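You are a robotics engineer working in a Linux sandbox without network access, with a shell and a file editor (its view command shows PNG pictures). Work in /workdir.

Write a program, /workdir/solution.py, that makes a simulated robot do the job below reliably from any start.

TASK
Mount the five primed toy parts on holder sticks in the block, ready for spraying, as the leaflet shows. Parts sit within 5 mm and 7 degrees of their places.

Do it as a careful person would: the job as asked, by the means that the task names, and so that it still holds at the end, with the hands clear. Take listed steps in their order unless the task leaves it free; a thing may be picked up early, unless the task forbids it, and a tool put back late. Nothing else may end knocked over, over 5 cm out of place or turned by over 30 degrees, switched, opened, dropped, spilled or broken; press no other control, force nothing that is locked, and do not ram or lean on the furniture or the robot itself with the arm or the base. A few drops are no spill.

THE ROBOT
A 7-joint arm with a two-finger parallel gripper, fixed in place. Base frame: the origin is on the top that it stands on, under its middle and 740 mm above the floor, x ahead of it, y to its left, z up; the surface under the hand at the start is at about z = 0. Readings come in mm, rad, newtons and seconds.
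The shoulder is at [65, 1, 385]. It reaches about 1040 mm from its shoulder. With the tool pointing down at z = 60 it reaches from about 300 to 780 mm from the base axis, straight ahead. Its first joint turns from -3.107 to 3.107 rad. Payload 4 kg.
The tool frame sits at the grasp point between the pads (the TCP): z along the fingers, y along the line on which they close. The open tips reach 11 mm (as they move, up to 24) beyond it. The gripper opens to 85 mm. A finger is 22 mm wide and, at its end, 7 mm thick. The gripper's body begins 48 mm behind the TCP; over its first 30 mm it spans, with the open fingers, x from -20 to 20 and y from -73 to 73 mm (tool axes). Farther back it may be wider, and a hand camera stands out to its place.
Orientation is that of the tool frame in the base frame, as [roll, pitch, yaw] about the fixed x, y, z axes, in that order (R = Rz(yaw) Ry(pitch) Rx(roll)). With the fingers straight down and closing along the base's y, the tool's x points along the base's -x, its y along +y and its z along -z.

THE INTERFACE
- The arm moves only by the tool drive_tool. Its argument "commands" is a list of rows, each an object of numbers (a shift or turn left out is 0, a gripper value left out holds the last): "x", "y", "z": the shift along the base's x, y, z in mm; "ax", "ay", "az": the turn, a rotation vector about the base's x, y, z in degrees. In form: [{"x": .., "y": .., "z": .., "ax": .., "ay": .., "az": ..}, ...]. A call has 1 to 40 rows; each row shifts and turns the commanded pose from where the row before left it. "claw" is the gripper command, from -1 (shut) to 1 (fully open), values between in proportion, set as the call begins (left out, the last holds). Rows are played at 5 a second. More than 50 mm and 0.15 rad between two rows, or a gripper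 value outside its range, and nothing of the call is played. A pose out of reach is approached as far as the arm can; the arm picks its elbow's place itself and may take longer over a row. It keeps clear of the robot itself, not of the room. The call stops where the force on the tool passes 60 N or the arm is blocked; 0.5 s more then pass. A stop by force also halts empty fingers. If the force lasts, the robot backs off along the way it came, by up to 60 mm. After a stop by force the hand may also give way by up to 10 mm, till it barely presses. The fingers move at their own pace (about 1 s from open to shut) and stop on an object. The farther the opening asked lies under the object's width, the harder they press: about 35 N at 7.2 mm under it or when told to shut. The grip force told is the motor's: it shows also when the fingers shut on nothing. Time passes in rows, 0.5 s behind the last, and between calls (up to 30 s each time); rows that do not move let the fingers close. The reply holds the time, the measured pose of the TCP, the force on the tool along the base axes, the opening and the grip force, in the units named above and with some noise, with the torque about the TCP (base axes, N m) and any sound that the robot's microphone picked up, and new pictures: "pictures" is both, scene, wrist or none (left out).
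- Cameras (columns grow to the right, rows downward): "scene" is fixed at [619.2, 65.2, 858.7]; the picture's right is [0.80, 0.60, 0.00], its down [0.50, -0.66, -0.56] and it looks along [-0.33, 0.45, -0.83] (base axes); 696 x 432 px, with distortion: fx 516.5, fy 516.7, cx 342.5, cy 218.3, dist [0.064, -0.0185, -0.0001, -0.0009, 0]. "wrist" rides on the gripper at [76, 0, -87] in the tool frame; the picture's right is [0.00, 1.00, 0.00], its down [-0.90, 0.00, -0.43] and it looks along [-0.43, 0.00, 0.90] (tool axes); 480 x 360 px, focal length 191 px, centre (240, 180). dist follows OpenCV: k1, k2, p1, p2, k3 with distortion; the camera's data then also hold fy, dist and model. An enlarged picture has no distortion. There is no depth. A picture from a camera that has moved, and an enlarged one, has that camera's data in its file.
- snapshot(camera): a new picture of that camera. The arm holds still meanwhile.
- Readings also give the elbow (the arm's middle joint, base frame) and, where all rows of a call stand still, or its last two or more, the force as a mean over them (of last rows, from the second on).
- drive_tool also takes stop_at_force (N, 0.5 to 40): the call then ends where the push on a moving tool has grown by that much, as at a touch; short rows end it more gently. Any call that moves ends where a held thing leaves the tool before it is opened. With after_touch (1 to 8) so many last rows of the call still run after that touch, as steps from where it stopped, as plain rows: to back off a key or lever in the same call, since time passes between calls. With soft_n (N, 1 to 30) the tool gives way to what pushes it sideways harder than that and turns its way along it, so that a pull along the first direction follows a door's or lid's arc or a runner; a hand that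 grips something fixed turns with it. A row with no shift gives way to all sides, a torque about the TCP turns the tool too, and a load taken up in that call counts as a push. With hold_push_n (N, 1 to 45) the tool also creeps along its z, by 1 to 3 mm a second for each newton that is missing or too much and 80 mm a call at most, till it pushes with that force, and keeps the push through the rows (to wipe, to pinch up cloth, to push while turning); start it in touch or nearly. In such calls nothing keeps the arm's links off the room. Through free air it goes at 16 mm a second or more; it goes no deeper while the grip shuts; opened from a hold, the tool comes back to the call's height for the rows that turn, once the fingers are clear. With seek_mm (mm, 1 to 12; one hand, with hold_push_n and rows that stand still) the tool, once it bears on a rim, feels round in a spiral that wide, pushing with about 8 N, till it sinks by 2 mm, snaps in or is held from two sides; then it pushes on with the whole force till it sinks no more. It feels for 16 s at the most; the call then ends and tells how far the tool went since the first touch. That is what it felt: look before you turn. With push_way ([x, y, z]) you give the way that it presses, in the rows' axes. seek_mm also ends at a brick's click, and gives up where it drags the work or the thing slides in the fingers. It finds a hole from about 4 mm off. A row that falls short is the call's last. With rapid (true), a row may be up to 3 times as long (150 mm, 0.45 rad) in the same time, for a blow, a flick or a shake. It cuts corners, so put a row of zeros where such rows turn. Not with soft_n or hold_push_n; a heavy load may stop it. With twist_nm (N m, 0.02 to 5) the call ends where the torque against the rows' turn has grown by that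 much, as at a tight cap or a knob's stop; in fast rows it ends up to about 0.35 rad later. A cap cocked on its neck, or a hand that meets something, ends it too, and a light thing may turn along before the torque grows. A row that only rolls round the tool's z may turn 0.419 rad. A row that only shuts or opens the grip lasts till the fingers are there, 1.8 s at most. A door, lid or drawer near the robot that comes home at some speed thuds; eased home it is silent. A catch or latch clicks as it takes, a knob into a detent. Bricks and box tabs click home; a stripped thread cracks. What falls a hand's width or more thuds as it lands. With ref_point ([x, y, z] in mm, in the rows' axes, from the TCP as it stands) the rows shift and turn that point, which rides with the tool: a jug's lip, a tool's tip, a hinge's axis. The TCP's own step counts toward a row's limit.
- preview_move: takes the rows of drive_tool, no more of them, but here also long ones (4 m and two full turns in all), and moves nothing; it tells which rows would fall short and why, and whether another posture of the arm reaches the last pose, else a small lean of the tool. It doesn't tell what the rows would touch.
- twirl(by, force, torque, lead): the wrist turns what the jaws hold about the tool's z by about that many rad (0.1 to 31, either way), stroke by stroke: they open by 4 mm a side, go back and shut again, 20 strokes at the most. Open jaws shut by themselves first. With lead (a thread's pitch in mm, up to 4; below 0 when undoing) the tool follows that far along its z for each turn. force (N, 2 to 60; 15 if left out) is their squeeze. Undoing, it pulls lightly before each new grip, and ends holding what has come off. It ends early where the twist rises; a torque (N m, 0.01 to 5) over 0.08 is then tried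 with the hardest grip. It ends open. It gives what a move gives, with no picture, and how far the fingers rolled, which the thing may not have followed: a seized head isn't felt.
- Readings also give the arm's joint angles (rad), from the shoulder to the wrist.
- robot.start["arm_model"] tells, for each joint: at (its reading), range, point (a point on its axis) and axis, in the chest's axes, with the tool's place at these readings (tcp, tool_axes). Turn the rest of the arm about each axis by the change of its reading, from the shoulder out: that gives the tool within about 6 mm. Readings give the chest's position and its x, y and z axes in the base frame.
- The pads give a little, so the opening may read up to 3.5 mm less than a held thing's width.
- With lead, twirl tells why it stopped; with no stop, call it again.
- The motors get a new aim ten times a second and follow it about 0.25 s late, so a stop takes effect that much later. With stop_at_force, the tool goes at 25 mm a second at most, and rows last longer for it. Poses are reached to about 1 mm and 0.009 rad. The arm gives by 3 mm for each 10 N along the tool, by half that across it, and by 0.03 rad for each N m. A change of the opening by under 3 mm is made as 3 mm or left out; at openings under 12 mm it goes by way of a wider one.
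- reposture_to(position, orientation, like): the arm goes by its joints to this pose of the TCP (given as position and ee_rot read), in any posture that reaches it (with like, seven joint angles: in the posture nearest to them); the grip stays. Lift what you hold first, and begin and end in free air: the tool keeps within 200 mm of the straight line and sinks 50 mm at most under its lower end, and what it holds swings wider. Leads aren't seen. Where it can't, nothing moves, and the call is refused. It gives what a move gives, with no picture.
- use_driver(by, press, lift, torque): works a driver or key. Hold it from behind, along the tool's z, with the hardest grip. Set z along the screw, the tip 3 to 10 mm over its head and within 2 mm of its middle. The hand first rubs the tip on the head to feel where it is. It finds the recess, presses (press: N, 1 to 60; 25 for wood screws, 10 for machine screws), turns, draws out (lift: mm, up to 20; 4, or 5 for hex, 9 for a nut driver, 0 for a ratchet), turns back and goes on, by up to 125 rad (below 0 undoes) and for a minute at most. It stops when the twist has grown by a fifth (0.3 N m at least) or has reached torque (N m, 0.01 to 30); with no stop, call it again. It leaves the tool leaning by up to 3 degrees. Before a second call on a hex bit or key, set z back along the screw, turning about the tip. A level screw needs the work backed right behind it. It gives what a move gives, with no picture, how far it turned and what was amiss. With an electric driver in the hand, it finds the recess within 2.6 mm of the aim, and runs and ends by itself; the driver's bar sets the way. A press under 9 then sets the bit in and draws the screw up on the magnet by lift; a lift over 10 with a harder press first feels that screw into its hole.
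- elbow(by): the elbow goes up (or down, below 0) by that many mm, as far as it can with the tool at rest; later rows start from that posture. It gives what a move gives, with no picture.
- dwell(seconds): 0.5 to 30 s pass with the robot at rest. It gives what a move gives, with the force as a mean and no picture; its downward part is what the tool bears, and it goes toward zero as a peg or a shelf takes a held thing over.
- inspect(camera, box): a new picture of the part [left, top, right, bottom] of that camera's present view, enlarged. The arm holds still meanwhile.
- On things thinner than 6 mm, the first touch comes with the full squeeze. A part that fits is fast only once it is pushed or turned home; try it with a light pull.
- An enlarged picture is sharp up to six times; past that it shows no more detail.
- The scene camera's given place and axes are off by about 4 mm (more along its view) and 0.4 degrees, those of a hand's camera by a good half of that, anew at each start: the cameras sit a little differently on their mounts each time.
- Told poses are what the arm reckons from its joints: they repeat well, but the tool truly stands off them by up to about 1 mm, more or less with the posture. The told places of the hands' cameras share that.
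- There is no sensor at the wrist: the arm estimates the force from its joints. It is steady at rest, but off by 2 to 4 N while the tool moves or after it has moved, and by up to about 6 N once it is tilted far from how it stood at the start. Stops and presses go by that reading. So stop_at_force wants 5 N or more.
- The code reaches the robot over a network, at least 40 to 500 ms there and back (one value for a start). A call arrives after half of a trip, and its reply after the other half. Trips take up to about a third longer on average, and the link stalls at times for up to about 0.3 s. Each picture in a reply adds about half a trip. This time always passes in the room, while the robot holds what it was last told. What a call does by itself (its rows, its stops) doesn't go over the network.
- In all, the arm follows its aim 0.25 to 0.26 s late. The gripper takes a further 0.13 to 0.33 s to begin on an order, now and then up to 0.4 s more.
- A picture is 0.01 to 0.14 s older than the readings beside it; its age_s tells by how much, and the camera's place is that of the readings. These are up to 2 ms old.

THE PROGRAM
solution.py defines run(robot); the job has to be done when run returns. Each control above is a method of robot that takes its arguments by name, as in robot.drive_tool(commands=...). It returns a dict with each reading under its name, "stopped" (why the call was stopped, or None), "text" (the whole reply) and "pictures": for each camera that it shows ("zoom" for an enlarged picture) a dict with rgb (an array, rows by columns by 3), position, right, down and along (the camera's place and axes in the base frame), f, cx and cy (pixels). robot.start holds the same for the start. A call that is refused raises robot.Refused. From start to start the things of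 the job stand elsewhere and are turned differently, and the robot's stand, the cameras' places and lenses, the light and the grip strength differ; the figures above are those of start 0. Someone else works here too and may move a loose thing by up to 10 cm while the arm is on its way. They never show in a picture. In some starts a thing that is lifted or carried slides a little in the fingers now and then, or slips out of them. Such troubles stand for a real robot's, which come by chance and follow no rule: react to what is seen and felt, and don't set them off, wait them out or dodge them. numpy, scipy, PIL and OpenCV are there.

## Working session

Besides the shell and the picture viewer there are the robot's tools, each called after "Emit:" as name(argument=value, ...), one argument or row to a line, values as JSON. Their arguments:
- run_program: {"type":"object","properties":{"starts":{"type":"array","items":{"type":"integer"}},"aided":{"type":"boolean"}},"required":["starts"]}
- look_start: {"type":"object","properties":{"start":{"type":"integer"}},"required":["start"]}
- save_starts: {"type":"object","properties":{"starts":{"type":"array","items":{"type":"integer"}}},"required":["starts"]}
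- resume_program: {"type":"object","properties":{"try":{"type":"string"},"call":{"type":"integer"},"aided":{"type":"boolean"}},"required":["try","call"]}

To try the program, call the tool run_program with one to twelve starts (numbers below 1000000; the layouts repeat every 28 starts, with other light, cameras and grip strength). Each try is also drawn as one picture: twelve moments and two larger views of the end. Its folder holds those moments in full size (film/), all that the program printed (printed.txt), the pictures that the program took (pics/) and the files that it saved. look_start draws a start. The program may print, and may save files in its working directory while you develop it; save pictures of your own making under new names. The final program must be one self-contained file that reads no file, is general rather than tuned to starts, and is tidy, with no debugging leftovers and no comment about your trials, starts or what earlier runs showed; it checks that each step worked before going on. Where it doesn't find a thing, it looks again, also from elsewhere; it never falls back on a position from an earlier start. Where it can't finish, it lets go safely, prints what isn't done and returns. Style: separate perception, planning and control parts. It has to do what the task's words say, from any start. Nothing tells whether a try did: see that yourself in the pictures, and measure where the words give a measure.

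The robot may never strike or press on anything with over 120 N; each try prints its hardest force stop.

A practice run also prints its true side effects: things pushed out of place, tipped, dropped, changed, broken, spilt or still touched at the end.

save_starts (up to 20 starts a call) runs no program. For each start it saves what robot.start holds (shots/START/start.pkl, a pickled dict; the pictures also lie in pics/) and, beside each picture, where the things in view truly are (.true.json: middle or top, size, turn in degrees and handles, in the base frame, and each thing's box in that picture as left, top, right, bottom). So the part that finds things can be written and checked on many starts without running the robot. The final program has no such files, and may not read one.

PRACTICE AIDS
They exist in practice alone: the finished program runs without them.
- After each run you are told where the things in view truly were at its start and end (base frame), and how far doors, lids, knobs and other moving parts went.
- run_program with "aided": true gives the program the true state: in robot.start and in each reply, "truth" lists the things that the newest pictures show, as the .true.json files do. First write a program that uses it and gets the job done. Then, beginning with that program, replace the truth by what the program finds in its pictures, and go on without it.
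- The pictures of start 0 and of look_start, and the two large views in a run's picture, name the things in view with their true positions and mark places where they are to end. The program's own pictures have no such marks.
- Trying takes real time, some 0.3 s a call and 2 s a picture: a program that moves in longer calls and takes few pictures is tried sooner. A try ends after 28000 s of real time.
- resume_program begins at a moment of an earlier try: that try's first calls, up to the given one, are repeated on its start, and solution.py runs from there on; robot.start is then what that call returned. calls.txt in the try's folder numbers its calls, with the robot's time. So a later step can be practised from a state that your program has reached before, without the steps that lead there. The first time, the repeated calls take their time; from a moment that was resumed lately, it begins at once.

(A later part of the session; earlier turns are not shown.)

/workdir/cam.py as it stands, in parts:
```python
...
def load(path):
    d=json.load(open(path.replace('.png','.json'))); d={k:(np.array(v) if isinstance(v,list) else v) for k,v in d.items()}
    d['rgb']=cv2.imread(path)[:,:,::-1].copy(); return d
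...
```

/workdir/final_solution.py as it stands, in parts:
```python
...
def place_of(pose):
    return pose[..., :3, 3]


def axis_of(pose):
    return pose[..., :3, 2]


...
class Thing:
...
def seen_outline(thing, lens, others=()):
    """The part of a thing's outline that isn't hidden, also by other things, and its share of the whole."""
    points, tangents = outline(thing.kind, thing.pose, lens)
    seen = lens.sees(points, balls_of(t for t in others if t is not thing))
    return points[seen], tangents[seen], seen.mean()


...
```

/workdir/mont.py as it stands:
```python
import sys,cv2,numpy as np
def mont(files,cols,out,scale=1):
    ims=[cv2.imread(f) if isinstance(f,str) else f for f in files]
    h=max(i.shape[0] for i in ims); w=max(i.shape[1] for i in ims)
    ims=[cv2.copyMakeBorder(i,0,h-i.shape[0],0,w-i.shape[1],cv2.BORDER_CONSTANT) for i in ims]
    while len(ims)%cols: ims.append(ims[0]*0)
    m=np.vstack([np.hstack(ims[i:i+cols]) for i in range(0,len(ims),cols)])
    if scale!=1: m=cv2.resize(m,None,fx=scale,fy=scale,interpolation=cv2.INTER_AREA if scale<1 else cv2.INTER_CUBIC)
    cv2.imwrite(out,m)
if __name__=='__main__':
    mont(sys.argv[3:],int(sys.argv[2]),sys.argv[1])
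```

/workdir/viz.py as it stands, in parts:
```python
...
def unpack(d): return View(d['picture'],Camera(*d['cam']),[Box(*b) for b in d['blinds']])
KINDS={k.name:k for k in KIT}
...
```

```bash
cd /workdir; grep -E "PRINT|push |joint|find_held|travel|^ +[0-9]+ (fetch|mount|examine|set_down)" runs/056_start235/log.txt | cut -c1-230 | sed -n 1,150p
```

```text
    9   travel cost 0.7 tilt 12 [ 1.    0.41 -0.02  1.5   0.22  1.12 -1.12]
   11   travel cost 0.1 tilt 27 [ 0.91  0.49  0.02  1.36  0.43  1.02 -1.09]
   13   travel cost 0.2 tilt 2 [ 1.08  0.33 -0.01  1.41 -0.04  1.43 -1.1 ]
   34   travel cost 0.3 tilt 12 [ 1.06  0.64  0.01  1.81  0.32  0.61 -1.32]
   39   travel cost 0.4 tilt 17 [ 1.04  0.83 -0.02  1.21  0.27  1.3   0.83]
   45   travel cost 0.7 tilt 17 [ 0.77  0.45  0.04  1.96 -0.3   0.46 -2.51]
   46     joint block@[408.8 386.9  52. ]t0.0m0.61s3.0 d[-0. -0.  0.]0.4 | wrist d[-0.   0.4 -0.2]0.1 o004_joint
   46     joint block@[408.8 386.8  52. ]t0.0m0.61s3.0 d[-0. -0.  0.]0.0 | wrist d[-0.   0.2 -0. ]0.0 o005_joint
   47     joint block@[408.8 386.8  52. ]t0.0m0.60s1.0 d[0. 0. 0.]0.0 | scene d[-0.4 -1.1  4. ]0.2 o006_joint
   47     joint block@[408.8 386.8  52. ]t0.0m0.58s2.0 d[0. 0. 0.]0.0 | board@[438.7 386.4  12. ]t0.0m0.78s1.2 d[-1.3 -1.5  0. ]0.1 | scene d[-0.5 -3.   0.9]0.2 o007_joint
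   47     joint block@[408.9 387.1  52. ]t0.0m0.52s8.0 d[0.1 0.3 0. ]0.1 | board@[439.1 386.9  12. ]t0.0m0.84s4.0 d[0.4 0.5 0. ]0.1 | wrist d[-1.1 -0.6 -0.1]0.3 | scene d[ 0.8 -2.  -0.3]0.2 o008_joint
   51   travel cost 0.4 tilt 12 [ 0.97  0.41 -0.02  1.5   0.21  1.11 -1.09]
  100 fetch long @[439.6 161.6  25.1]t90.0m0.46s4.0 open 26.0 due True held [48.  0. 60.] [-0.77  0.   -0.64]
  106   travel cost 1.0 tilt 40 [-0.11  0.91 -0.01  2.09  1.82 -0.72 -0.22]
  115     find_held long @[438.1 162.4  89.4]t90.2m0.61s0.7 moved [-0.4  0.5 -0.3] 0.3deg per view [[0.49, 0.33], [0.72, 0.35]] o017_find_held
  115 mount 2 
  122   travel cost 0.7 tilt 50 [ 0.45  0.92 -0.05  1.77  1.84 -0.87  2.54]
  125     find_held long @[388.4 458.  155.8]t0.7m0.76s0.6 moved [ 0.8  0.3 -0.6] 0.4deg per view [[0.75, 0.32], [0.77, 0.26]] o018_find_held
  125     joint long @[388.7 457.4 157. ]t0.7m0.79s0.6 d[ 0.2 -0.5  1.2]0.2 | block@[408.4 387.5  52. ]t0.0m0.70s0.6 d[-0.4  0.2 -0. ]0.0 | scene d[-0.3 -0.4 -0. ]0.0 o019_joint
  127     find_held long @[387.3 458.3 134.7]t0.3m0.72s0.6 moved [-0.1  0.1 -0.7] 0.0deg per view [[0.69, 0.32], [0.76, 0.29]] o020_find_held
  127     joint long @[387.3 458.1 135.4]t0.3m0.74s0.6 d[ 0.  -0.2  0.6]0.0 | block@[408.4 387.5  52. ]t0.0m0.66s0.6 d[-0.1  0.1  0. ]0.0 | scene d[-0.2 -0.4  0. ]0.0 o021_joint
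  135   push True foot-seat [0.2 0.  0.3] F [-1.6, 0.9, 4.9]
  137     find_held long @[387.8 457.3 101.8]t0.6m0.78s0.3 moved [ 0.2 -0.5 -1. ] 0.5deg per view [[0.6, 0.16], [0.51, 0.13]] o022_find_held
  144 fetch long @[535.5 159.5  25.3]t90.0m0.49s3.4 open 26.0 due True held [45.  0. 64.] [-0.71  0.   -0.71]
  150   travel cost 0.8 tilt 45 [-0.12  1.02  0.02  1.75  2.   -0.91 -0.48]
  160     find_held long @[473.4 161.9  85.5]t96.7m0.68s0.7 moved [ 0.1  1.4 -4.1] 7.3deg per view [[0.56, 0.33], [0.79, 0.35]] o026_find_held
  160 mount 1 
  178   travel cost 1.1 tilt 52 [ 0.41  0.86 -0.01  2.31 -2.17  0.92  0.02]
  181     find_held long @[386.8 386.9 157.8]t1.4m0.71s1.1 moved [ 0.7 -2.3  0.9] 1.5deg per view [[0.62, 0.33], [0.74, 0.79]] o027_find_held
  181     joint long @[386.8 386.6 158.4]t1.5m0.75s1.1 d[-0.  -0.4  0.6]0.0 | block@[408.6 386.9  52.3]t0.0m0.63s1.1 d[ 0.2 -0.6  0.3]0.2 | scene d[-0.4 -0.4  0.2]0.0 o028_joint
  186     find_held long @[387.  387.2 135.6]t0.4m0.68s1.1 moved [-0.   0.3  0.1] 0.5deg per view [[0.66, 0.32], [0.68, 0.78]] o029_find_held
  186     joint long @[386.6 387.1 135.9]t0.0m0.70s1.1 d[ 0.  -0.5  0.4]0.4 | block@[408.4 387.   52.6]t0.0m0.60s1.1 d[-0.1  0.   0.3]0.0 | scene d[-0.5 -0.7  0.3]0.0 o030_joint
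  192   push True foot-seat [0.1 0.3 0.6] F [1.9, 0.7, 3.2]
  194     find_held long @[386.6 387.8 102.8]t0.1m0.72s0.7 moved [ 0.1  0.1 -0.8] 0.2deg per view [[0.47, 0.13], [0.72, 0.56]] o031_find_held
  200 fetch long @[343.5 163.5  25.1]t90.0m0.41s4.0 open 26.0 due True held [45.  0. 64.] [-0.71  0.   -0.71]
  209   travel cost 1.2 tilt 45 [-0.22  0.97 -0.02  2.37  1.55 -0.75  0.29]
  223     find_held long @[402.  164.4  89.3]t89.6m0.67s0.7 moved [-0.6  1.5 -1.5] 0.5deg per view [[0.51, 0.34], [0.81, 0.35]] o034_find_held
  223 mount 0 
  237   travel cost 1.0 tilt 45 [ 0.45  1.1  -0.02  1.14 -0.42  1.57 -0.5 ]
  240     find_held long @[387.4 318.7 159.6]t2.4m0.69s0.5 moved [ 2.4 -0.2  1.4] 2.5deg per view [[0.74, 0.33], [0.44, 0.15]] o036_find_held
  240     joint long @[386.7 319.1 158.6]t1.9m0.71s0.5 d[-1.6 -0.  -1. ]0.7 | block@[408.5 386.1  52. ]t0.0m0.66s0.8 d[ 0.  -0.8 -0.5]0.1 | scene d[-0.9  0.1 -0.3]0.0 o037_joint
  243     find_held long @[385.3 316.1 135.3]t1.3m0.61s0.4 moved [0.4 0.1 0.8] 1.1deg per view [[0.65, 0.34], [0.22, 0.09]] o038_find_held
  243     joint long @[384.6 316.4 134.3]t0.7m0.63s0.4 d[-1.5  0.  -1. ]0.7 | block@[408.5 386.2  52. ]t0.0m0.70s0.7 d[ 0.   0.1 -0.1]0.0 | scene d[-1.   0.  -0.2]0.0 o039_joint
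  251   push True foot-seat [ 0.2  0.2 -0.3] F [1.9, -0.8, 0.0]
  253     find_held long @[385.1 316.7 102.2]t0.3m0.54s0.1 moved [-0.5 -0.2  0. ] 0.3deg per view [[0.54, 0.14], [0.0, 0.0]] o040_find_held
  260 PRINT A long stick sits askew.
  264   travel cost 0.4 tilt 12 [ 1.    0.41  0.02  1.5   0.19  1.11 -1.07]
  284 fetch short@[488.2 198.6  25. ]t90.0m0.45s4.0 open 26.0 due True held [29.  0. 35.] [-0.87 -0.   -0.5 ]
  296   travel cost 1.2 tilt 30 [ 0.1   0.86  0.02  1.94  1.99 -0.59 -0.63]
  308     find_held short@[466.2 199.7  88.2]t91.1m0.66s0.6 moved [ 0.1  0.5 -1.1] 1.3deg per view [[0.46, 0.23], [0.8, 0.33]] o056_find_held
  308 mount 1 
  318   travel cost 3.4 tilt 61 [ 0.33  1.23 -0.02  1.25  2.16 -1.36  2.52]
  322     find_held short@[431.1 423.3 125.4]t3.2m0.49s0.4 moved [-0.3  0.9  1. ] 3.3deg per view [[0.79, 0.21], [0.21, 0.23]] o057_find_held
  322     joint short@[430.8 423.7 125.3]t5.3m0.73s0.4 d[-1.2  1.4  0.1]2.1 | block@[408.3 386.4  52. ]t0.0m0.58s0.5 d[-0.7 -0.6  0. ]0.2 | scene d[-0.6 -0.9 -0.1]0.0 o058_joint
  326     find_held short@[431.1 421.4  97. ]t1.0m0.69s0.3 moved [-0.1  0.2 -0.6] 0.9deg per view [[0.74, 0.21], [0.17, 0.07]] o059_find_held
  326     joint short@[431.  421.3  96.9]t1.6m0.70s0.3 d[-0.2  0.3 -0. ]0.6 | block@[408.1 386.7  51.8]t0.0m0.54s0.6 d[-0.2  0.2 -0.2]0.0 | scene d[-0.4  0.3 -0. ]0.0 o060_joint
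  332   push False foot-seat [-0.3  0.7 16.7] F [-0.6, -2.7, 14.3]
  336     find_held short@[431.1 421.6  96.8]t0.2m0.64s0.2 moved [0.2 0.  0.4] 0.2deg per view [[0.64, 0.21], [0.0, 0.0]] o061_find_held
  336     joint short@[431.1 421.6  96.8]t0.3m0.64s0.2 d[ 0.1 -0.   0. ]0.1 | block@[408.4 386.8  51.7]t0.0m0.55s0.6 d[ 0.3  0.1 -0. ]0.1 | scene d[-0.2  0.3  0. ]0.0 o062_joint
  339   push False foot-seat [ 0.6 -0.7 17.3] F [-2.7, -1.4, 14.0]
  344     find_held short@[431.1 421.3  96. ]t0.1m0.76s0.2 moved [-0.3 -0.2 -0.2] 0.2deg per view [[0.76, 0.22], [0.0, 0.0]] o063_find_held
  344     joint short@[431.1 421.3  96. ]t0.0m0.76s0.2 d[ 0. -0.  0.]0.1 | block@[408.  386.7  51.8]t0.0m0.57s0.6 d[-0.4 -0.1  0.1]0.0 | scene d[-0.2  0.4  0. ]0.0 o064_joint
  348   push False foot-seat [-0.8  0.8 17. ] F [-1.8, -0.4, 12.7]
  350 PRINT Trouble: the short stick doesn't go onto its seat
  370   travel cost 1.1 tilt 12 [ 0.56  0.48 -0.66  1.5  -2.61 -1.21  1.79]
  379 examine_held
  386   travel cost 0.5 tilt 60 [ 0.92  0.84  0.01  2.01 -1.62 -1.03  1.91]
  388     find_held short@[547.5 175.4 201.3]t78.8m0.61s1.1 moved [-0.5  1.9  0.6] 11.1deg per view [[0.68, 0.22], [0.59, 0.83]] o078_find_held
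  388 mount 1 
  400   travel cost 5.9 tilt 66 [ 0.28  1.21 -0.03  1.43 -1.15  1.29 -0.5 ]
  402     find_held short@[432.6 422.8 129.1]t1.2m0.68s0.7 moved [ 0.4 -0.2  1.4] 1.3deg per view [[0.72, 0.25], [0.66, 0.44]] o079_find_held
  402     joint short@[432.2 423.  129.1]t1.0m0.69s0.7 d[-0.1  0.3 -0. ]0.6 | block@[408.6 387.1  51.9]t0.0m0.58s0.6 d[-0.5 -0.2  0. ]0.2 | scene d[-0.6 -0.4  0. ]0.0 o080_joint
  405     find_held short@[430.4 421.6  97. ]t1.1m0.63s0.7 moved [0.2 0.1 0.2] 1.1deg per view [[0.67, 0.24], [0.61, 0.45]] o081_find_held
  405     joint short@[429.9 421.8  97. ]t0.7m0.68s0.7 d[-0.1  0.3 -0. ]0.6 | block@[408.1 387.3  52. ]t0.0m0.63s0.7 d[-0.5  0.2  0.1]0.2 | scene d[-0.6 -0.4  0.1]0.0 o082_joint
  414   push True foot-seat [-0.1  0.4  0.1] F [-1.5, 2.7, 6.7]
  415     find_held short@[431.1 422.1  73.9]t0.3m0.49s0.5 moved [ 0.4 -0.3  0.3] 0.2deg per view [[0.02, 0.05], [0.54, 0.45]] o083_find_held
  428 fetch short@[392.2 200.5  25.1]t90.0m0.44s4.0 open 26.0 due True held [29. -0. 35.] [-0.87  0.   -0.5 ]
  437   travel cost 1.2 tilt 30 [ 0.1   0.81 -0.03  2.25  1.58 -0.5  -0.17]
  450     find_held short@[411.1 200.4  89.1]t90.2m0.65s0.6 moved [-0.2  0.1 -0.4] 0.7deg per view [[0.53, 0.23], [0.73, 0.35]] o086_find_held
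  450 mount 0 
  460   travel cost 3.5 tilt 61 [ 0.22  1.19 -0.02  1.35  2.24 -1.38  2.59]
  462     find_held short@[429.6 353.3 123.6]t1.8m0.51s0.5 moved [ 0.2  0.7 -1. ] 1.7deg per view [[0.45, 0.25], [0.57, 0.22]] o087_find_held
  462     joint short@[428.8 353.7 124. ]t3.0m0.56s0.4 d[-1.   1.4  0.4]1.7 | block@[408.5 386.4  52.1]t0.0m0.54s0.9 d[ 0.5 -0.9  0.1]0.1 | scene d[-0.9  0.   0.1]0.0 o088_joint
  466     find_held short@[429.  352.7  98.1]t2.2m0.47s0.5 moved [-0.4  1.7  0.7] 2.5deg per view [[0.47, 0.3], [0.39, 0.17]] o089_find_held
  466     joint short@[428.7 352.7  98.1]t2.8m0.48s0.4 d[-0.4  0.5  0.1]0.9 | block@[408.8 386.2  52.1]t0.0m0.53s1.0 d[ 0.3 -0.3  0. ]0.0 | scene d[-0.9  0.2  0.2]0.0 o090_joint
  472   push False foot-seat [-0.2  0.5 17. ] F [-0.6, -3.0, 14.7]
  475     find_held short@[430.3 351.   97.2]t0.8m0.51s0.3 moved [ 0.  -0.1  0.1] 0.4deg per view [[0.58, 0.25], [0.12, 0.08]] o091_find_held
  475     joint short@[430.4 350.8  97.2]t0.6m0.48s0.3 d[ 0.1 -0.1 -0. ]0.2 | block@[408.8 386.1  52.1]t0.0m0.52s1.0 d[-0.  -0.1 -0.1]0.0 | scene d[-1.   0.3  0.2]0.0 o092_joint
  479   push False foot-seat [ 1.6 -0.9 17.1] F [-2.5, -0.9, 15.9]
  483     find_held short@[429.9 351.   97. ]t0.5m0.56s0.3 moved [-0.2  0.3 -0.3] 0.5deg per view [[0.58, 0.25], [0.14, 0.06]] o093_find_held
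  483     joint short@[429.9 350.7  97. ]t0.3m0.58s0.3 d[0. 0. 0.]0.5 | block@[408.7 386.   52. ]t0.0m0.52s1.0 d[-0.1 -0.  -0. ]0.0 | scene d[-1.1  0.3  0.1]0.0 o094_joint
  488   push False foot-seat [-1.1  1.1 16.9] F [-1.3, -1.9, 12.0]
  491 PRINT Trouble: the short stick doesn't go onto its seat
  509   travel cost 1.1 tilt 12 [ 0.56  0.48 -0.66  1.5  -2.62 -1.21  1.8 ]
  518 examine_held
  523   travel cost 0.6 tilt 30 [ 1.24  0.68 -0.09  1.41 -2.56 -1.27  2.63]
  525     find_held short@[345.4 433.3 277.2]t67.5m0.62s1.0 moved [-0.   2.7  2.7] 8.7deg per view [[0.38, 0.23], [0.69, 0.77]] o108_find_held
  525 mount 0 
  545   travel cost 5.4 tilt 63 [ 0.11  1.31 -0.34  1.11  2.59 -1.45  2.41]
  548     find_held short@[430.  352.2 130.5]t1.6m0.54s0.6 moved [0.  0.9 1.2] 1.5deg per view [[0.43, 0.31], [0.63, 0.33]] o109_find_held
  548     joint short@[429.4 352.1 130.5]t2.2m0.60s0.6 d[-0.7  0.7  0. ]1.2 | block@[408.9 386.1  52. ]t0.0m0.58s0.9 d[-0.7 -0.9 -0. ]0.0 | scene d[-1.   0.4  0.2]0.0 o110_joint
  551     find_held short@[429.7 351.6  96.7]t0.7m0.47s0.6 moved [-0.2  0.7  0.1] 0.6deg per view [[0.39, 0.3], [0.55, 0.29]] o111_find_held
  551     joint short@[429.2 351.6  96.6]t0.9m0.55s0.6 d[-0.6  0.6 -0.1]0.9 | block@[409.  386.1  52. ]t0.0m0.63s0.9 d[ 0.1  0.1 -0. ]0.1 | scene d[-0.8  0.3  0.3]0.0 o112_joint
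  556   push False foot-seat [ 0.5 -0.2 18.2] F [1.6, -1.3, 2.6]
  559     find_held short@[430.2 351.1  96.5]t0.9m0.43s0.6 moved [-0.5  0.5 -0.5] 0.9deg per view [[0.36, 0.31], [0.51, 0.28]] o113_find_held
  560     joint short@[430.2 350.6  96.5]t1.0m0.48s0.5 d[-0.   0.1  0. ]0.9 | block@[409.2 385.9  51.9]t0.0m0.59s0.9 d[ 0.2 -0.3 -0.1]0.1 | scene d[-0.8  0.7  0.3]0.0 o114_joint
  565   push False foot-seat [ 2.1 -0.8 17.9] F [-0.9, -0.1, 3.3]
  568     find_held short@[428.5 352.4  96. ]t1.6m0.47s0.5 moved [-1.5  1.9 -0.6] 1.6deg per view [[0.46, 0.3], [0.5, 0.23]] o115_find_held
  568     joint short@[428.1 352.4  95.9]t2.5m0.53s0.5 d[-0.7  0.7 -0.1]1.2 | block@[409.2 385.9  52.1]t0.0m0.58s0.9 d[0.  0.  0.1]0.1 | scene d[-0.7  0.6  0.4]0.0 o116_joint
  573   push False foot-seat [-1.6  2.  16.7] F [0.5, -2.5, 13.8]
  577     find_held short@[429.8 350.7  97.1]t0.5m0.45s0.5 moved [-0.5  0.6 -0.2] 0.6deg per view [[0.41, 0.29], [0.49, 0.23]] o117_find_held
  577     joint short@[429.9 350.3  97. ]t0.3m0.49s0.4 d[-0.   0.1 -0.1]0.8 | block@[409.1 386.   51.8]t0.0m0.57s0.9 d[-0.1  0.2 -0.3]0.0 | scene d[-0.7  0.8  0.3]0.0 o118_joint
  580   push False foot-seat [-0.3 -1.2 16.6] F [0.0, -2.8, 12.7]
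  584     find_held short@[429.8 350.8  96.9]t0.9m0.55s0.4 moved [-0.2  0.   0.2] 0.7deg per view [[0.57, 0.26], [0.42, 0.16]] o119_find_held
  584     joint short@[429.8 350.3  96.9]t0.4m0.51s0.4 d[ 0.1  0.1 -0.1]0.9 | block@[408.9 385.9  51.8]t0.0m0.60s0.9 d[-0.2 -0.1  0.1]0.0 | scene d[-1.   0.7  0.2]0.0 o120_joint
  589   push False foot-seat [ 1.9  2.1 16.6] F [-1.1, -1.6, 12.0]
  591 PRINT Trouble: the short stick doesn't go onto its seat
  610   travel cost 1.2 tilt 12 [ 0.56  0.48 -0.67  1.5  -2.61 -1.21  1.79]
  619 examine_held
  625   travel cost 0.6 tilt 30 [ 1.24  0.78 -0.09  1.49 -2.5  -1.11  2.52]
  626     find_held short@[345.2 433.3 197.1]t67.2m0.70s1.0 moved [-1.1  3.4  4. ] 6.7deg per view [[0.51, 0.23], [0.76, 0.77]] o134_find_held
  626 mount 0 
  647   travel cost 7.1 tilt 63 [ 0.21  1.22 -0.01  1.32  2.22 -1.42  2.61]
  650     find_held short@[429.7 353.7 123.5]t1.0m0.51s0.7 moved [-1.1  1.9 -0.8] 1.0deg per view [[0.38, 0.29], [0.6, 0.39]] o135_find_held
  650     joint short@[429.3 353.5 123.5]t0.8m0.58s0.6 d[-0.3  0.5  0. ]1.0 | block@[408.9 386.3  52.2]t0.0m0.53s0.9 d[-0.7 -0.9  0.3]0.0 | scene d[-0.9  0.2  0.2]0.0 o136_joint
  655     find_held short@[430.  351.5  99.1]t2.0m0.43s0.7 moved [ 0.7 -0.1  1.8] 2.1deg per view [[0.27, 0.3], [0.56, 0.4]] o137_find_held
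  655     joint short@[429.6 351.4  99.1]t2.6m0.50s0.6 d[-0.4  0.5  0.1]0.9 | block@[409.2 386.1  52.2]t0.0m0.55s1.0 d[ 0.2 -0.2  0. ]0.1 | scene d[-0.7  0.3  0.3]0.0 o138_joint
  662   push False foot-seat [-0.4  0.6 18. ] F [-2.0, -1.9, 13.3]
  667     find_held short@[430.6 350.2  97.4]t0.7m0.41s0.6 moved [ 0.2  0.2 -0.1] 0.9deg per view [[0.29, 0.28], [0.51, 0.31]] o139_find_held
  667     joint short@[430.5 350.   97.3]t0.2m0.41s0.5 d[-0.3  0.3 -0.1]0.8 | block@[409.5 386.   52.2]t0.0m0.55s1.0 d[ 0.3 -0.1 -0. ]0.0 | scene d[-0.5  0.5  0.4]0.0 o140_joint
  674   push False foot-seat [ 0.9 -1.9 18. ] F [1.9, 0.2, 2.7]
  679     find_held short@[428.7 352.6  97.1]t1.8m0.40s0.6 moved [-1.4  2.1 -0.9] 1.6deg per view [[0.3, 0.31], [0.5, 0.32]] o141_find_held
  679     joint short@[428.1 352.9  97.1]t3.3m0.48s0.5 d[-1.   1.3  0.1]1.6 | block@[409.2 386.1  52.1]t0.0m0.55s1.0 d[-0.3  0.  -0.1]0.1 | scene d[-0.8  0.4  0.3]0.0 o142_joint
  686   push False foot-seat [-1.1  1.  16.8] F [-1.1, -1.9, 15.9]
  691     find_held short@[429.3 350.5  97.6]t1.0m0.44s0.5 moved [-0.5  0.5 -0.1] 0.9deg per view [[0.42, 0.27], [0.47, 0.22]] o143_find_held
  691     joint short@[429.2 350.1  97.6]t0.5m0.48s0.5 d[-0. -0. -0.]0.5 | block@[408.9 386.2  52. ]t0.0m0.53s1.0 d[-0.2  0.2 -0.1]0.0 | scene d[-0.9  0.3  0.2]0.0 o144_joint
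  698   push False foot-seat [-0.9 -0.3 16.7] F [0.0, -1.9, 13.9]
  703     find_held short@[431.  351.8  97.1]t0.6m0.50s0.5 moved [0.1 0.4 0.1] 0.4deg per view [[0.51, 0.26], [0.48, 0.22]] o145_find_held
  703     joint short@[430.9 351.4  97.1]t0.3m0.50s0.4 d[ 0.1  0.  -0. ]0.6 | block@[409.1 386.1  52.2]t0.0m0.52s1.0 d[ 0.2 -0.1  0.1]0.0 | scene d[-0.9  0.4  0.3]0.0 o146_joint
  710   push False foot-seat [ 0.9  0.4 16.9] F [-1.2, -1.9, 11.7]
  712 PRINT Trouble: the short stick doesn't go onto its seat
  736   travel cost 1.2 tilt 12 [ 0.56  0.48 -0.66  1.5  -2.62 -1.21  1.8 ]
  745 examine_held
  754   travel cost 0.7 tilt 60 [ 0.91  0.64 -0.02  2.   -1.73 -1.06  2.15]
  755     find_held short@[547.8 176.5 282.4]t77.7m0.63s1.1 moved [-1.2  3.4  1.5] 6.5deg per view [[0.55, 0.23], [0.65, 0.82]] o160_find_held
  755 set_down 
  761   travel cost 1.8 tilt 22 [ 0.67  0.89 -0.08  1.71 -2.23 -0.4   1.61]
  764     find_held short@[543.8 326.7  77.6]t85.0m0.42s0.5 moved [ 1.6  0.5 -0.2] 0.3deg per view [[0.52, 0.27], [0.31, 0.26]] o161_find_held
  773   travel cost 0.6 tilt 12 [ 0.57  0.48 -0.66  1.5  -2.61 -1.21  1.79]
  788 fetch short@[541.6 321.5  19. ]t84.6m0.48s4.0 open 26.0 due True held [-42.  -0.  32.] [ 0.96 -0.   -0.27]
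```

```bash
cd /workdir/runs/056_start235; python3 - <<'E'
import cv2,glob,numpy as np
ims=[cv2.imread(glob.glob(f'o{n:03d}_*.jpg')[0]) for n in (56,57,58,78,87,88,108,109)]
w=max(i.shape[1] for i in ims)
ims=[np.pad(i,((0,0),(0,w-i.shape[1]),(0,0))) for i in ims]
cv2.imwrite('/workdir/my/o235.png',np.vstack([np.hstack(ims[i:i+2]) for i in range(0,8,2)]))
E
```

```text
(no output)
```

View /workdir/my/o235.png

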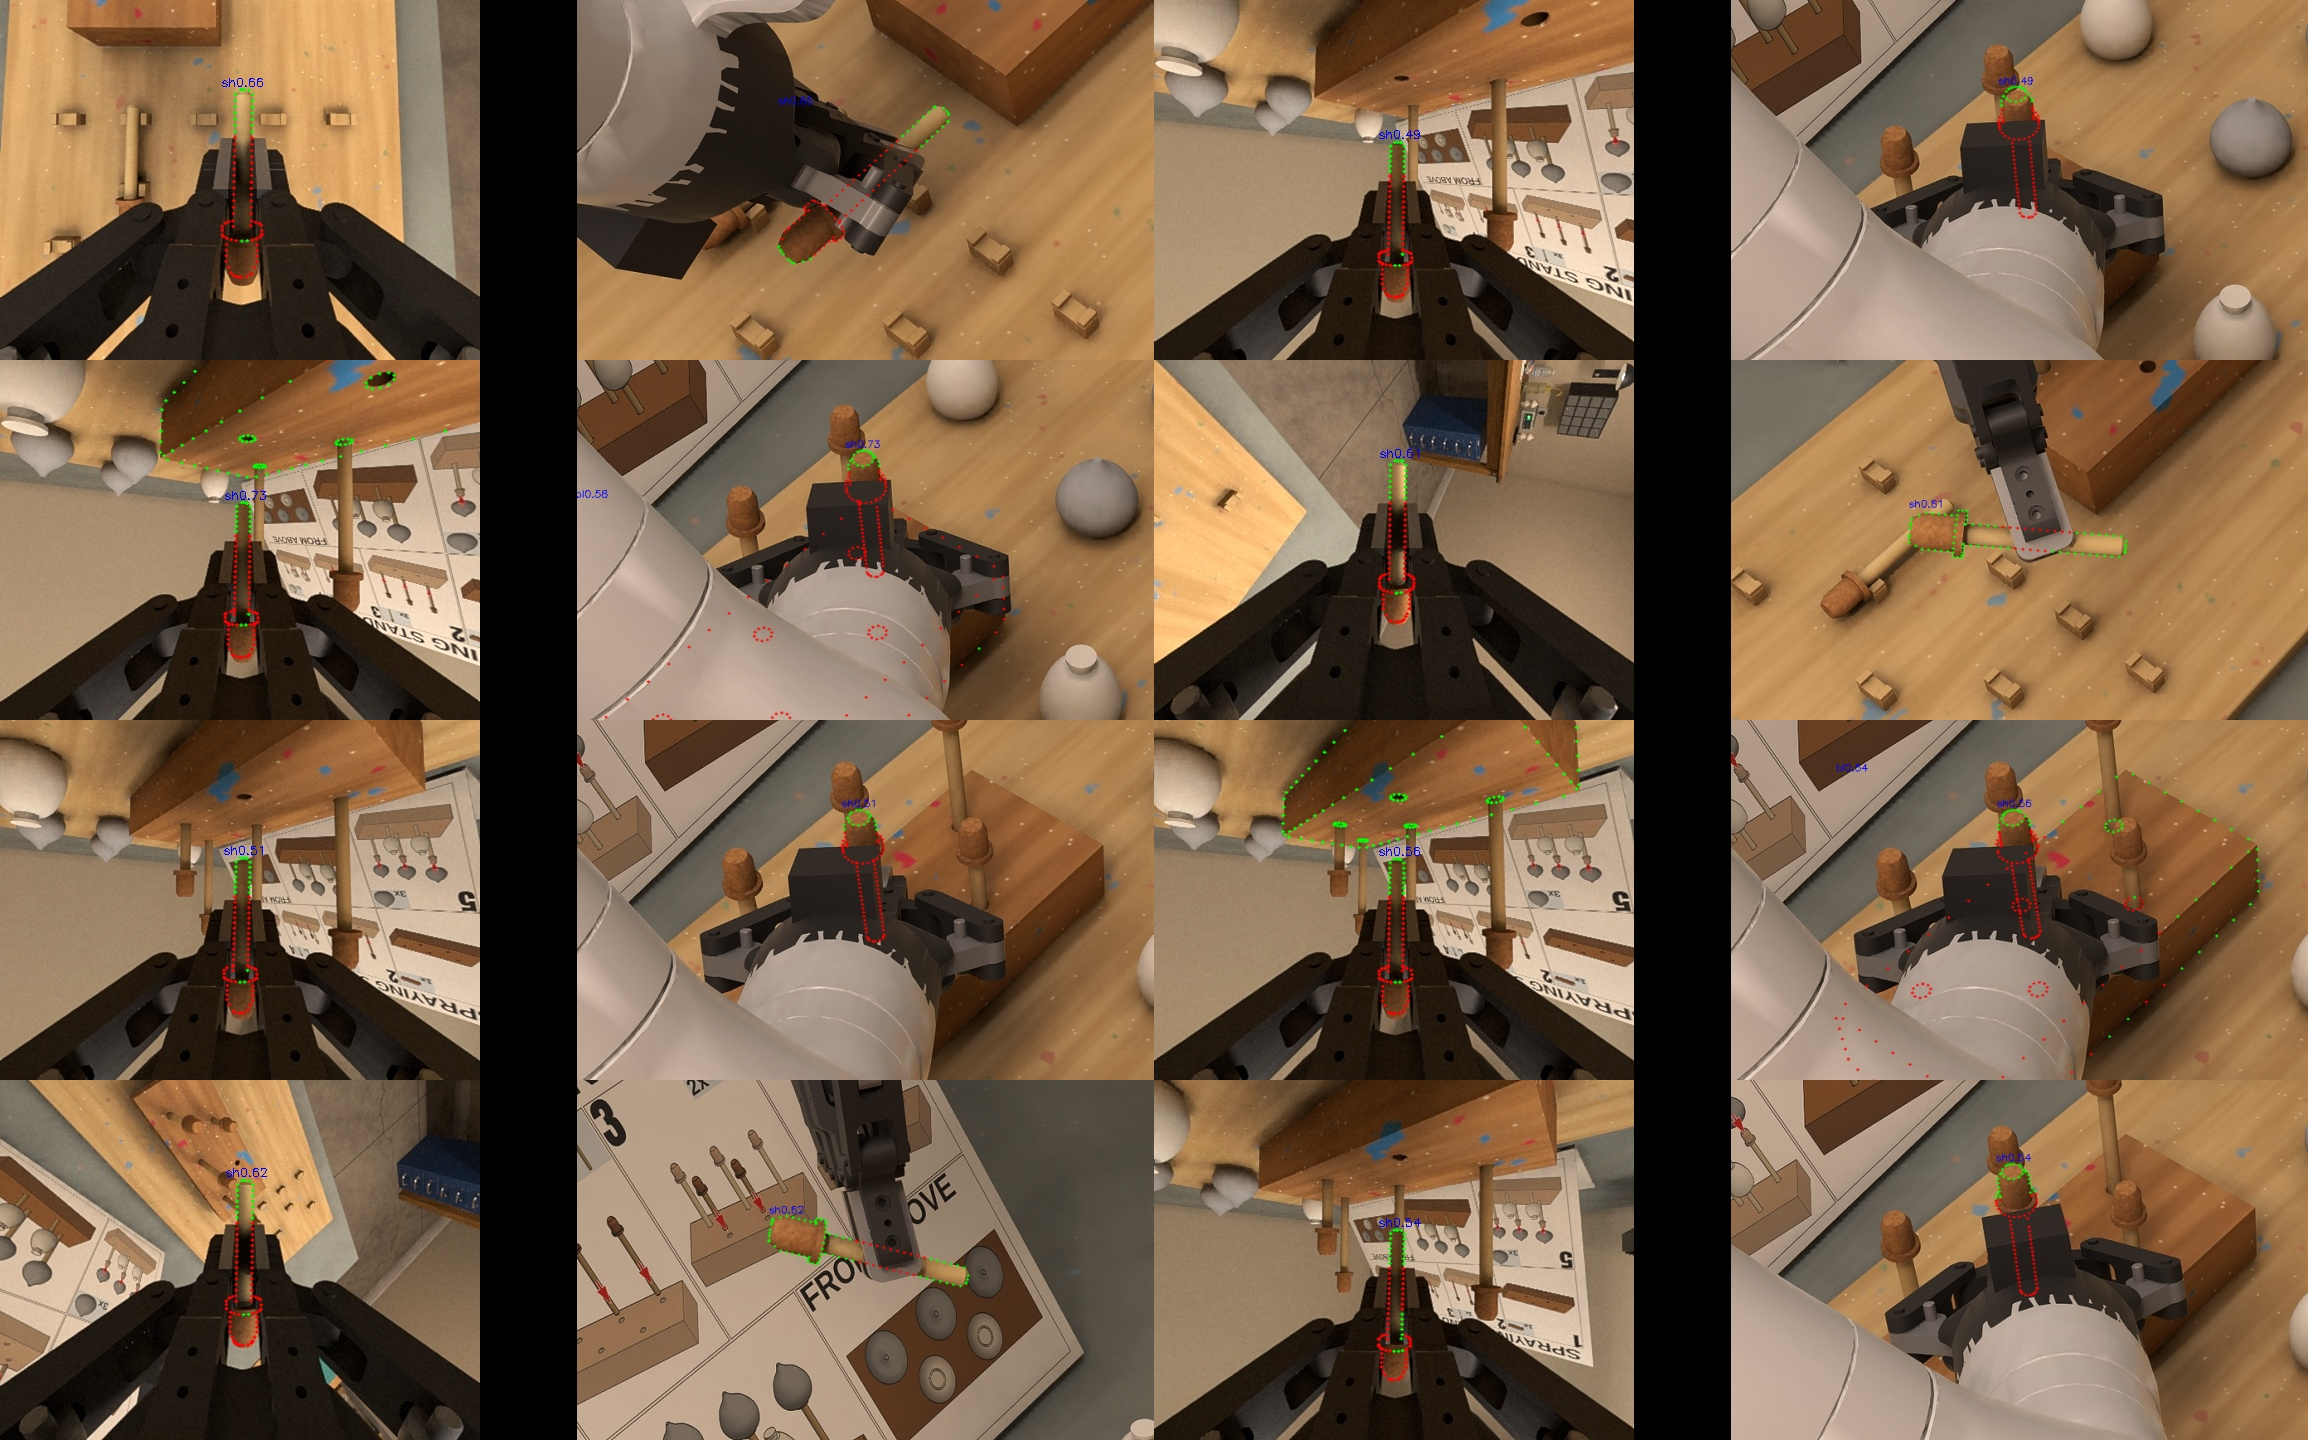

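```bash
cd /workdir; cat > t38.py <<'E'
import re,glob,pickle,numpy as np
from viz import *
rows=[]
for f in sorted(glob.glob('runs/0[345]*/log.txt')):
    if int(f[5:8])<33: continue
    cur=None
    for l in open(f):
        if re.match(r'\s*\d+ (mount|fetch|set_down|survey|examine)',l):
            if cur and cur['push']: rows.append(cur)
            cur=dict(f=f[5:-8],fh=[],push=[]) if ' mount' in l else None
        elif cur is not None:
            m=re.search(r'find_held (\w+)\s*@.*\] ([\d.]+)deg per view (\[\[.*\]\]) (\S+)',l)
            if m and not cur['push']: cur['fh'].append((m[1],float(m[2]),eval(m[3]),m[4]))
            m=re.search(r'push (True|False)',l)
            if m: cur['push'].append(m[1]=='True')
    if cur and cur['push']: rows.append(cur)
from collections import defaultdict
tab=defaultdict(list)
for r in rows:
    if not r['fh'] or r['fh'][0][0] not in('long','short'): continue
    try: d=pickle.load(open(f"runs/{r['f']}/{r['fh'][-1][3]}.pkl",'rb'))
    except Exception as e: continue
    v=unpack(d['views'][1]); t=Thing(KINDS[d['kind']],d['pose'])
    p,_,sh=seen_outline(t,v); h=(p-place_of(t.pose))@axis_of(t.pose)
    foot=(h<20).sum()
    key=(r['fh'][0][0],'foot' if foot>=6 else 'nofoot', 'some' if sh>0.03 else 'none')
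    tab[key].append(r['push'].index(True) if True in r['push'] else 9)
    if not r['push'][0]: print(r['f'],key,foot,round(sh,2),r['push'],[x[1] for x in r['fh']])
for k,v in sorted(tab.items()): print(k,len(v),np.bincount(v))
E
python3 t38.py
```

```text
033_start25 ('short', 'foot', 'some') 15 0.76 [False, True] [0.8, 0.3]
034_start31 ('long', 'foot', 'some') 20 0.81 [False, False, True] [0.1, 0.0]
034_start31 ('long', 'foot', 'some') 20 0.78 [False, True] [0.3, 0.2]
034_start52 ('long', 'foot', 'some') 22 0.85 [False, False, True] [1.8, 1.4]
035_start101 ('long', 'foot', 'some') 24 0.82 [False, True] [0.9, 0.2]
035_start102 ('short', 'foot', 'some') 16 0.8 [False, True] [1.6, 0.3]
035_start103 ('short', 'nofoot', 'some') 0 0.05 [False, False, True] [0.6, 0.6]
035_start104 ('long', 'foot', 'some') 20 0.82 [False, True] [0.1, 0.1]
036_start106 ('long', 'foot', 'some') 20 0.86 [False, False, False] [0.4, 0.4]
036_start111 ('long', 'foot', 'some') 22 0.76 [False, True] [0.3, 0.1]
036_start120 ('long', 'foot', 'some') 22 0.33 [False, True] [0.7, 0.2]
037_start139 ('long', 'foot', 'some') 22 0.83 [False, True] [0.7, 0.2]
037_start139 ('long', 'foot', 'some') 22 0.88 [False, True] [0.9, 0.1]
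037_start139 ('short', 'foot', 'some') 21 0.81 [False, True] [1.7, 1.5]
037_start139 ('short', 'foot', 'some') 22 0.88 [False, False, False] [0.9, 0.6]
037_start152 ('short', 'foot', 'some') 18 0.75 [False, False, True] [0.6, 0.3]
038_start139 ('long', 'foot', 'some') 23 0.8 [False, False, False] [0.8, 0.3]
038_start171 ('long', 'foot', 'some') 20 0.82 [False, False, True] [0.6, 0.2]
043_start209 ('long', 'foot', 'some') 22 0.84 [False, False, False] [0.5, 0.0]
043_start209 ('long', 'foot', 'some') 24 0.78 [False, True] [0.7, 0.2]
043_start209 ('short', 'foot', 'some') 19 0.82 [False] [1.0, 0.0]
043_start213 ('long', 'foot', 'some') 19 0.79 [False] [2.6, 0.1]
043_start213 ('long', 'foot', 'some') 20 0.77 [False] [0.6, 0.2]
043_start213 ('short', 'foot', 'some') 12 0.71 [False] [0.3, 0.1]
051_start224 ('long', 'foot', 'some') 21 0.92 [False, False, True] [1.0, 0.5]
051_start227 ('long', 'foot', 'some') 21 0.81 [False, True] [0.1, 0.1]
056_start235 ('short', 'nofoot', 'some') 0 0.08 [False, False, False] [3.3, 0.9]
056_start235 ('short', 'nofoot', 'some') 0 0.15 [False, False, False] [1.7, 2.5]
056_start235 ('short', 'nofoot', 'some') 0 0.3 [False, False, False, False, False] [1.5, 0.6]
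056_start235 ('short', 'nofoot', 'some') 0 0.4 [False, False, False, False, False] [1.0, 2.1]
('long', 'foot', 'some') 122 [104   9   4   0   0   0   0   0   0   5]
('short', 'foot', 'some') 62 [55  3  1  0  0  0  0  0  0  3]
('short', 'nofoot', 'none') 1 [1]
('short', 'nofoot', 'some') 20 [15  0  1  0  0  0  0  0  0  4]
```

```bash
cd /workdir; for r in 036_start106 038_start139 043_start209 051_start224 038_start171; do echo == $r; grep -E "PRINT|push |joint|find_held|^ +[0-9]+ (mount|examine)|#.*(F \[.*(push|force))" runs/$r/log.txt | cut -c1-200 > /tmp/l.txt; n=$(grep -n "push False" /tmp/l.txt | head -1 | cut -d: -f1); sed -n "$((n-3)),$((n+10))p" /tmp/l.txt | grep -v find_held; done
```

```text
== 036_start106
  288     joint long @[310.6 314.3 135.2]t0.2m0.71s1.2 d[ 0.2 -0.  -0.1]0.1 | block@[383.2 327.6  52.3]t0.1m0.63s1.0 d[0.2 0.1 0.1]0.0 | scene d[-0.2  0.1  0.1]0.0 o036_joint
  292    #143 drive_tool t214 [298.4, 315.2, 130.0] open 7.6 F [0.2, -0.3, -1.6] stopped in row 7: the force on the tool changed by as much as was aske 
  292   push False foot-seat [ 0.8  0.4 23.2] F [0.2, -0.3, -1.6]
  296     joint long @[311.5 315.2 136. ]t0.3m0.69s1.2 d[ 0.1 -0.   0. ]0.1 | block@[383.4 327.7  52.6]t0.1m0.63s1.0 d[0.2 0.1 0.3]0.0 | scene d[-0.2 -0.1  0.1]0.0 o038_joint
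  301    #151 drive_tool t221 [296.4, 316.4, 131.5] open 7.6 F [-0.2, -0.8, -0.4] stopped in row 6: the force on the tool changed by as much as was aske 
  301   push False foot-seat [-1.8  0.9 24.5] F [-0.2, -0.8, -0.4]
  304     joint long @[311.3 314.5 135.2]t1.1m0.71s1.2 d[ 0.1 -0.  -0. ]0.1 | block@[383.4 327.6  52.4]t0.1m0.62s1.0 d[-0.  -0.1 -0.2]0.0 | scene d[-0.3  0.1  0.1]0.0 o040_joint
  310    #159 drive_tool t229 [299.7, 315.0, 130.8] open 7.6 F [-1.5, -0.3, 0.4] stopped in row 7: the force on the tool changed by as much as was aske 
  310   push False foot-seat [ 2.  -0.5 24.1] F [-1.5, -0.3, 0.4]
  312 PRINT Trouble: the long stick doesn't go onto its seat
  326 examine_held
== 038_start139
  282     joint long @[521.5  13.  155.9]t0.8m0.67s1.2 d[ 0.2 -0.2 -0. ]0.2 | block@[592.8 -11.3  52.3]t0.0m0.65s1.3 d[-0.2 -0.6  0.1]0.1 | scene d[ 0.2 -0.4  0.2]0.0 o035_joint
  285     joint long @[522.7  10.9 135.8]t0.2m0.69s1.2 d[ 0.1 -0.2 -0. ]0.3 | block@[592.9 -11.   52.4]t0.0m0.63s1.2 d[0.1 0.2 0.1]0.0 | scene d[ 0.2 -0.6  0.2]0.0 o037_joint
  292   push False foot-seat [ 1.  -0.1 23. ] F [-0.6, 2.0, 12.7]
  296     joint long @[523.3  11.3 135.5]t0.1m0.67s1.2 d[ 0.2 -0.2  0. ]0.4 | block@[593.  -11.   52.3]t0.0m0.63s1.2 d[ 0.1  0.  -0. ]0.0 | scene d[ 0.2 -0.6  0.2]0.0 o039_joint
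  301   push False foot-seat [-0.1  0.8 24.3] F [-0.3, 0.3, 14.6]
  305     joint long @[522.7  11.2 135.5]t1.6m0.64s1.2 d[ 0.2 -0.3 -0. ]0.4 | block@[593.  -10.9  52.4]t0.0m0.63s1.2 d[-0.   0.1  0. ]0.0 | scene d[ 0.2 -0.7  0.2]0.0 o041_joint
  311    #154 drive_tool t256 [515.7, 18.2, 132.1] open 7.6 F [1.0, 1.2, 0.2] stopped in row 7: the force on the tool changed by as much as was aske 
  311   push False foot-seat [ 2.1 -1.3 24.1] F [1.0, 1.2, 0.2]
  313 PRINT Trouble: the long stick doesn't go onto its seat
  334 examine_held
== 043_start209
  122     joint long @[287.7 509.  156.6]t0.6m0.72s1.2 d[-0.  -0.1 -0.1]0.1 | block@[310.3 439.2  52.2]t0.0m0.67s1.2 d[ 0.4 -0.   0.2]0.0 | scene d[-0.1  0.1  0.3]0.0 o019_joint
  126     joint long @[289.8 510.  134.9]t0.1m0.71s1.2 d[0.2 0.3 0.3]0.0 | block@[310.2 439.4  52.3]t0.0m0.67s1.2 d[-0.1  0.2  0.1]0.0 | scene d[0.2 0.  0.3]0.0 o021_joint
  136   push False foot-seat [ 1.6  2.4 23.9] F [-2.2, -1.3, 11.6]
  141     joint long @[290.  510.2 115.9]t0.5m0.51s1.7 d[-0.  -0.   0.1]0.1 | block@[310.2 439.2  52.3]t0.0m0.65s1.1 d[-0.  -0.2  0. ]0.0 | scene d[ 0.1 -0.1  0.2]0.0 o023_joint
  152   push False foot-seat [1.  1.6 4.2] F [-1.9, -1.1, 9.7]
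  156     joint long @[290.7 509.8 135.2]t0.4m0.47s1.9 d[-0.2 -0.2 -0.1]0.1 | block@[310.4 439.3  52.3]t0.0m0.67s1.2 d[ 0.2  0.1 -0. ]0.0 | scene d[-0.1  0.1  0.3]0.0 o025_joint
  170   push False foot-seat [0.9 1.5 3.7] F [-2.5, -0.8, 9.1]
  173 PRINT Trouble: the long stick doesn't go onto its seat
  189 examine_held
  198 mount 2 
== 051_start224
  140     joint long @[296.2 575.2 161.1]t1.0m0.62s1.3 d[-0.2 -0.2 -0.2]0.3 | block@[274.9 504.6  52.2]t0.0m0.64s1.1 d[ 0.7 -0.1  0.2]0.1 | scene d[-0.2  0.3  0.2]0.0 o020_joint
  143     joint long @[295.1 574.1 134.1]t0.6m0.68s1.2 d[-0.1 -0.1 -1.1]0.0 | block@[275.2 504.9  52.3]t0.0m0.61s1.1 d[0.2 0.2 0.1]0.0 | scene d[-0.1  0.5  0.1]0.0 o022_joint
  155   push False foot-seat [-0.9  0.6  3.1] F [0.6, -2.5, 7.6]
  159     joint long @[296.  574.7 134.5]t1.6m0.66s1.2 d[-0.3 -0.4 -1.4]0.0 | block@[273.3 504.2  52.1]t0.0m0.63s0.9 d[-1.8 -0.6 -0.3]0.7 | scene d[-0.2  0.3  0.2]0.0 o024_joint
  164    #75 drive_tool t156 [282.4, 562.9, 127.4] open 7.6 F [-0.2, -0.9, 1.5] stopped in row 7: the force on the tool changed by as much as was aske 
  164   push False foot-seat [ 0.3  0.9 27.4] F [-0.2, -0.9, 1.5]
  167     joint long @[293.4 575.1 134.8]t2.8m0.62s1.2 d[-1.2 -1.4 -0.3]1.0 | block@[273.4 504.1  52.1]t0.0m0.64s1.1 d[ 0.1 -0.1  0. ]0.1 | scene d[-0.5  0.3  0.2]0.0 o026_joint
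  175   push True foot-seat [1.  0.7 2.4] F [1.2, 0.9, 3.1]
  201 mount 1 
== 038_start171
  266     joint long @[481.5 -44.7 134.5]t0.1m0.69s1.5 d[-0.2  0.3 -0.1]0.2 | block@[503.8 -43.8  51.9]t0.0m0.72s0.9 d[ 0.7 -0.4  0.1]0.1 | scene d[0.2 0.4 0.1]0.0 o030_joint
  273    #102 drive_tool t199 [472.9, -33.1, 103.5] open 7.6 F [-2.9, 0.4, 0.3] stopped in row 7: the force on the tool changed by as much as was aske 
  273   push False foot-seat [ 0.  -0.3 23.2] F [-2.9, 0.4, 0.3]
  276     joint long @[482.4 -44.7 134.5]t0.3m0.67s1.5 d[-0.2  0.4 -0.1]0.1 | block@[503.5 -43.6  51.9]t0.0m0.72s0.9 d[-0.3  0.2 -0. ]0.0 | scene d[0.3 0.2 0.2]0.0 o032_joint
  281    #108 drive_tool t204 [472.9, -34.2, 104.6] open 7.6 F [-2.2, 1.2, 0.2] stopped in row 7: the force on the tool changed by as much as was aske 
  281   push False foot-seat [ 0.9 -0.9 24.3] F [-2.2, 1.2, 0.2]
  285     joint long @[481.9 -44.2 134.6]t0.1m0.69s1.5 d[-0.2  0.4 -0. ]0.0 | block@[503.5 -43.5  51.9]t0.0m0.72s0.9 d[ 0.   0.1 -0. ]0.0 | scene d[0.4 0.2 0.2]0.0 o034_joint
  296   push True foot-seat [-0.6  0.5 -0.2] F [-2.6, 0.6, 0.5]
  330 mount 2 
```

```bash
cd /workdir; sed -n 255,346p src/1_model.py
```

```text
def balls_of(things):
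    return np.vstack([np.zeros((0, 4))] + [thing.balls() for thing in things])


def gap_between(thing, other):
    own, rest = thing.balls()[:, None], other.balls()
    return (np.linalg.norm(own[..., :3] - rest[:, :3], axis=-1) - own[..., 3] - rest[:, 3]).min()


def overlaps(thing, others):
    """Whether much of a thing lies where others are."""
    own, rest = thing.balls()[:, None], balls_of(others)
    gaps = np.linalg.norm(own[..., :3] - rest[:, :3], axis=-1) / (own[..., 3] + rest[:, 3])
    return (gaps < (1.1 if thing.kind in STICKS else 0.6)).any(1).mean() > 0.45


@dataclass
class World:
    """What is known of the workplace."""
    board: Thing
    leaflet: Thing = None
    block: Thing = None
    rack: np.ndarray = None  # in the board's frame
    loose: list = field(default_factory=list)
    mounted: dict = field(default_factory=dict)  # (kind, number of the hole) -> thing

    @property
    def things(self):
        return self.loose + list(self.mounted.values())

    @property
    def upright(self):
        """The way that the block's holes point."""
        return axis_of(self.block.pose)

    @property
    def block_may_lean(self):
        """The block stands level, unless it reaches well over the board's edge."""
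        corners = self.block.solid.rim_points(300) * [1, 1, 0] + UP * BOARD_TOP / 2
        return self.board.solid.distance(corners).max() > 25

    def seat(self, kind, hole, lift=0.0):
        """Where the foot of a thing belongs, or the place that much above it."""
        stick = HOLDER[kind]
        rise = 0 if kind is stick else stick.length - CORK_LENGTH
        return carried(self.block.pose, HOLES[stick])[hole] + self.upright * (rise - HOLE_DEPTH + lift)

    def seated(self, kind, hole):
        return Thing(kind, pose_of(self.seat(kind, hole), self.block.pose[:3, :3]))

    def free_holes(self, kind):
        """The holes that are ready for a thing of that kind, the farthest from the robot first."""
        holes = [hole for hole in range(KIT[kind])
                 if (kind, hole) not in self.mounted and (kind in STICKS or (HOLDER[kind], hole) in self.mounted)]
        return sorted(holes, key=lambda hole: -np.linalg.norm(self.seat(kind, hole)[:2]))

    def is_blocked(self, kind, hole, without=()):
        """Whether a loose thing takes up the room of a seat."""
        return any(gap_between(self.seated(kind, hole), thing) < 0 for thing in self.loose if thing not in without)

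    def floor_at(self, points):
        """The height of the block under points, or of the board under or close by them, else that of the table."""
        flat = points * [1, 1, 0]
        return np.select([self.block.solid.distance(flat + UP * (BLOCK_TOP - 10)) < 1,
                          self.board.solid.distance(flat + UP * BOARD_TOP / 2) < 7], [BLOCK_TOP, BOARD_TOP], 0.0)


def finger_reach(opening):
    """How far the finger tips stand beyond the TCP."""
    return np.interp(opening, [0, 25, 40, 55, 70, 85], [24.5, 24.3, 23.0, 20.5, 16.5, 11.0])


def hand_boxes(opening, closing_to=None):
    """The fingers and the rest of the hand as boxes in the tool frame."""
    inner, tip = opening / 2, finger_reach(opening)
    end = tip if closing_to is None else finger_reach(closing_to)
    widest = max(66, inner + 31)
    fingers, rest = [], [
        box((-20, 20), (-42, 42), (-100, -48)), box((-38, 38), (-38, 38), (-310, -98)),
        box((-56, -30), (-25, 25), (-121, -84)), box((30, 76), (-50, 50), (-170, -138))]
    for side in (-1, 1):
        fingers += [box((-11, 11), (side * inner, side * (inner + 7)), (tip - 38, end)),
                    box((-11, 11), (side * (inner + 7), side * (inner + 14)), (tip - 38, end - 6))]
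        rest += [box((-14, 14), (side * inner, side * (inner + 31)), (tip - 58, tip - 38)),
                 box((-20, 20), (side * 8, side * (inner + 12)), (-80, tip - 58)),
                 box((-14, 14), (side * 20, side * (widest + inner + 31) / 2), (-50, tip - 58)),
                 box((-14, 14), (side * 20, side * widest), (-95, -50))]
    return fingers, rest
```

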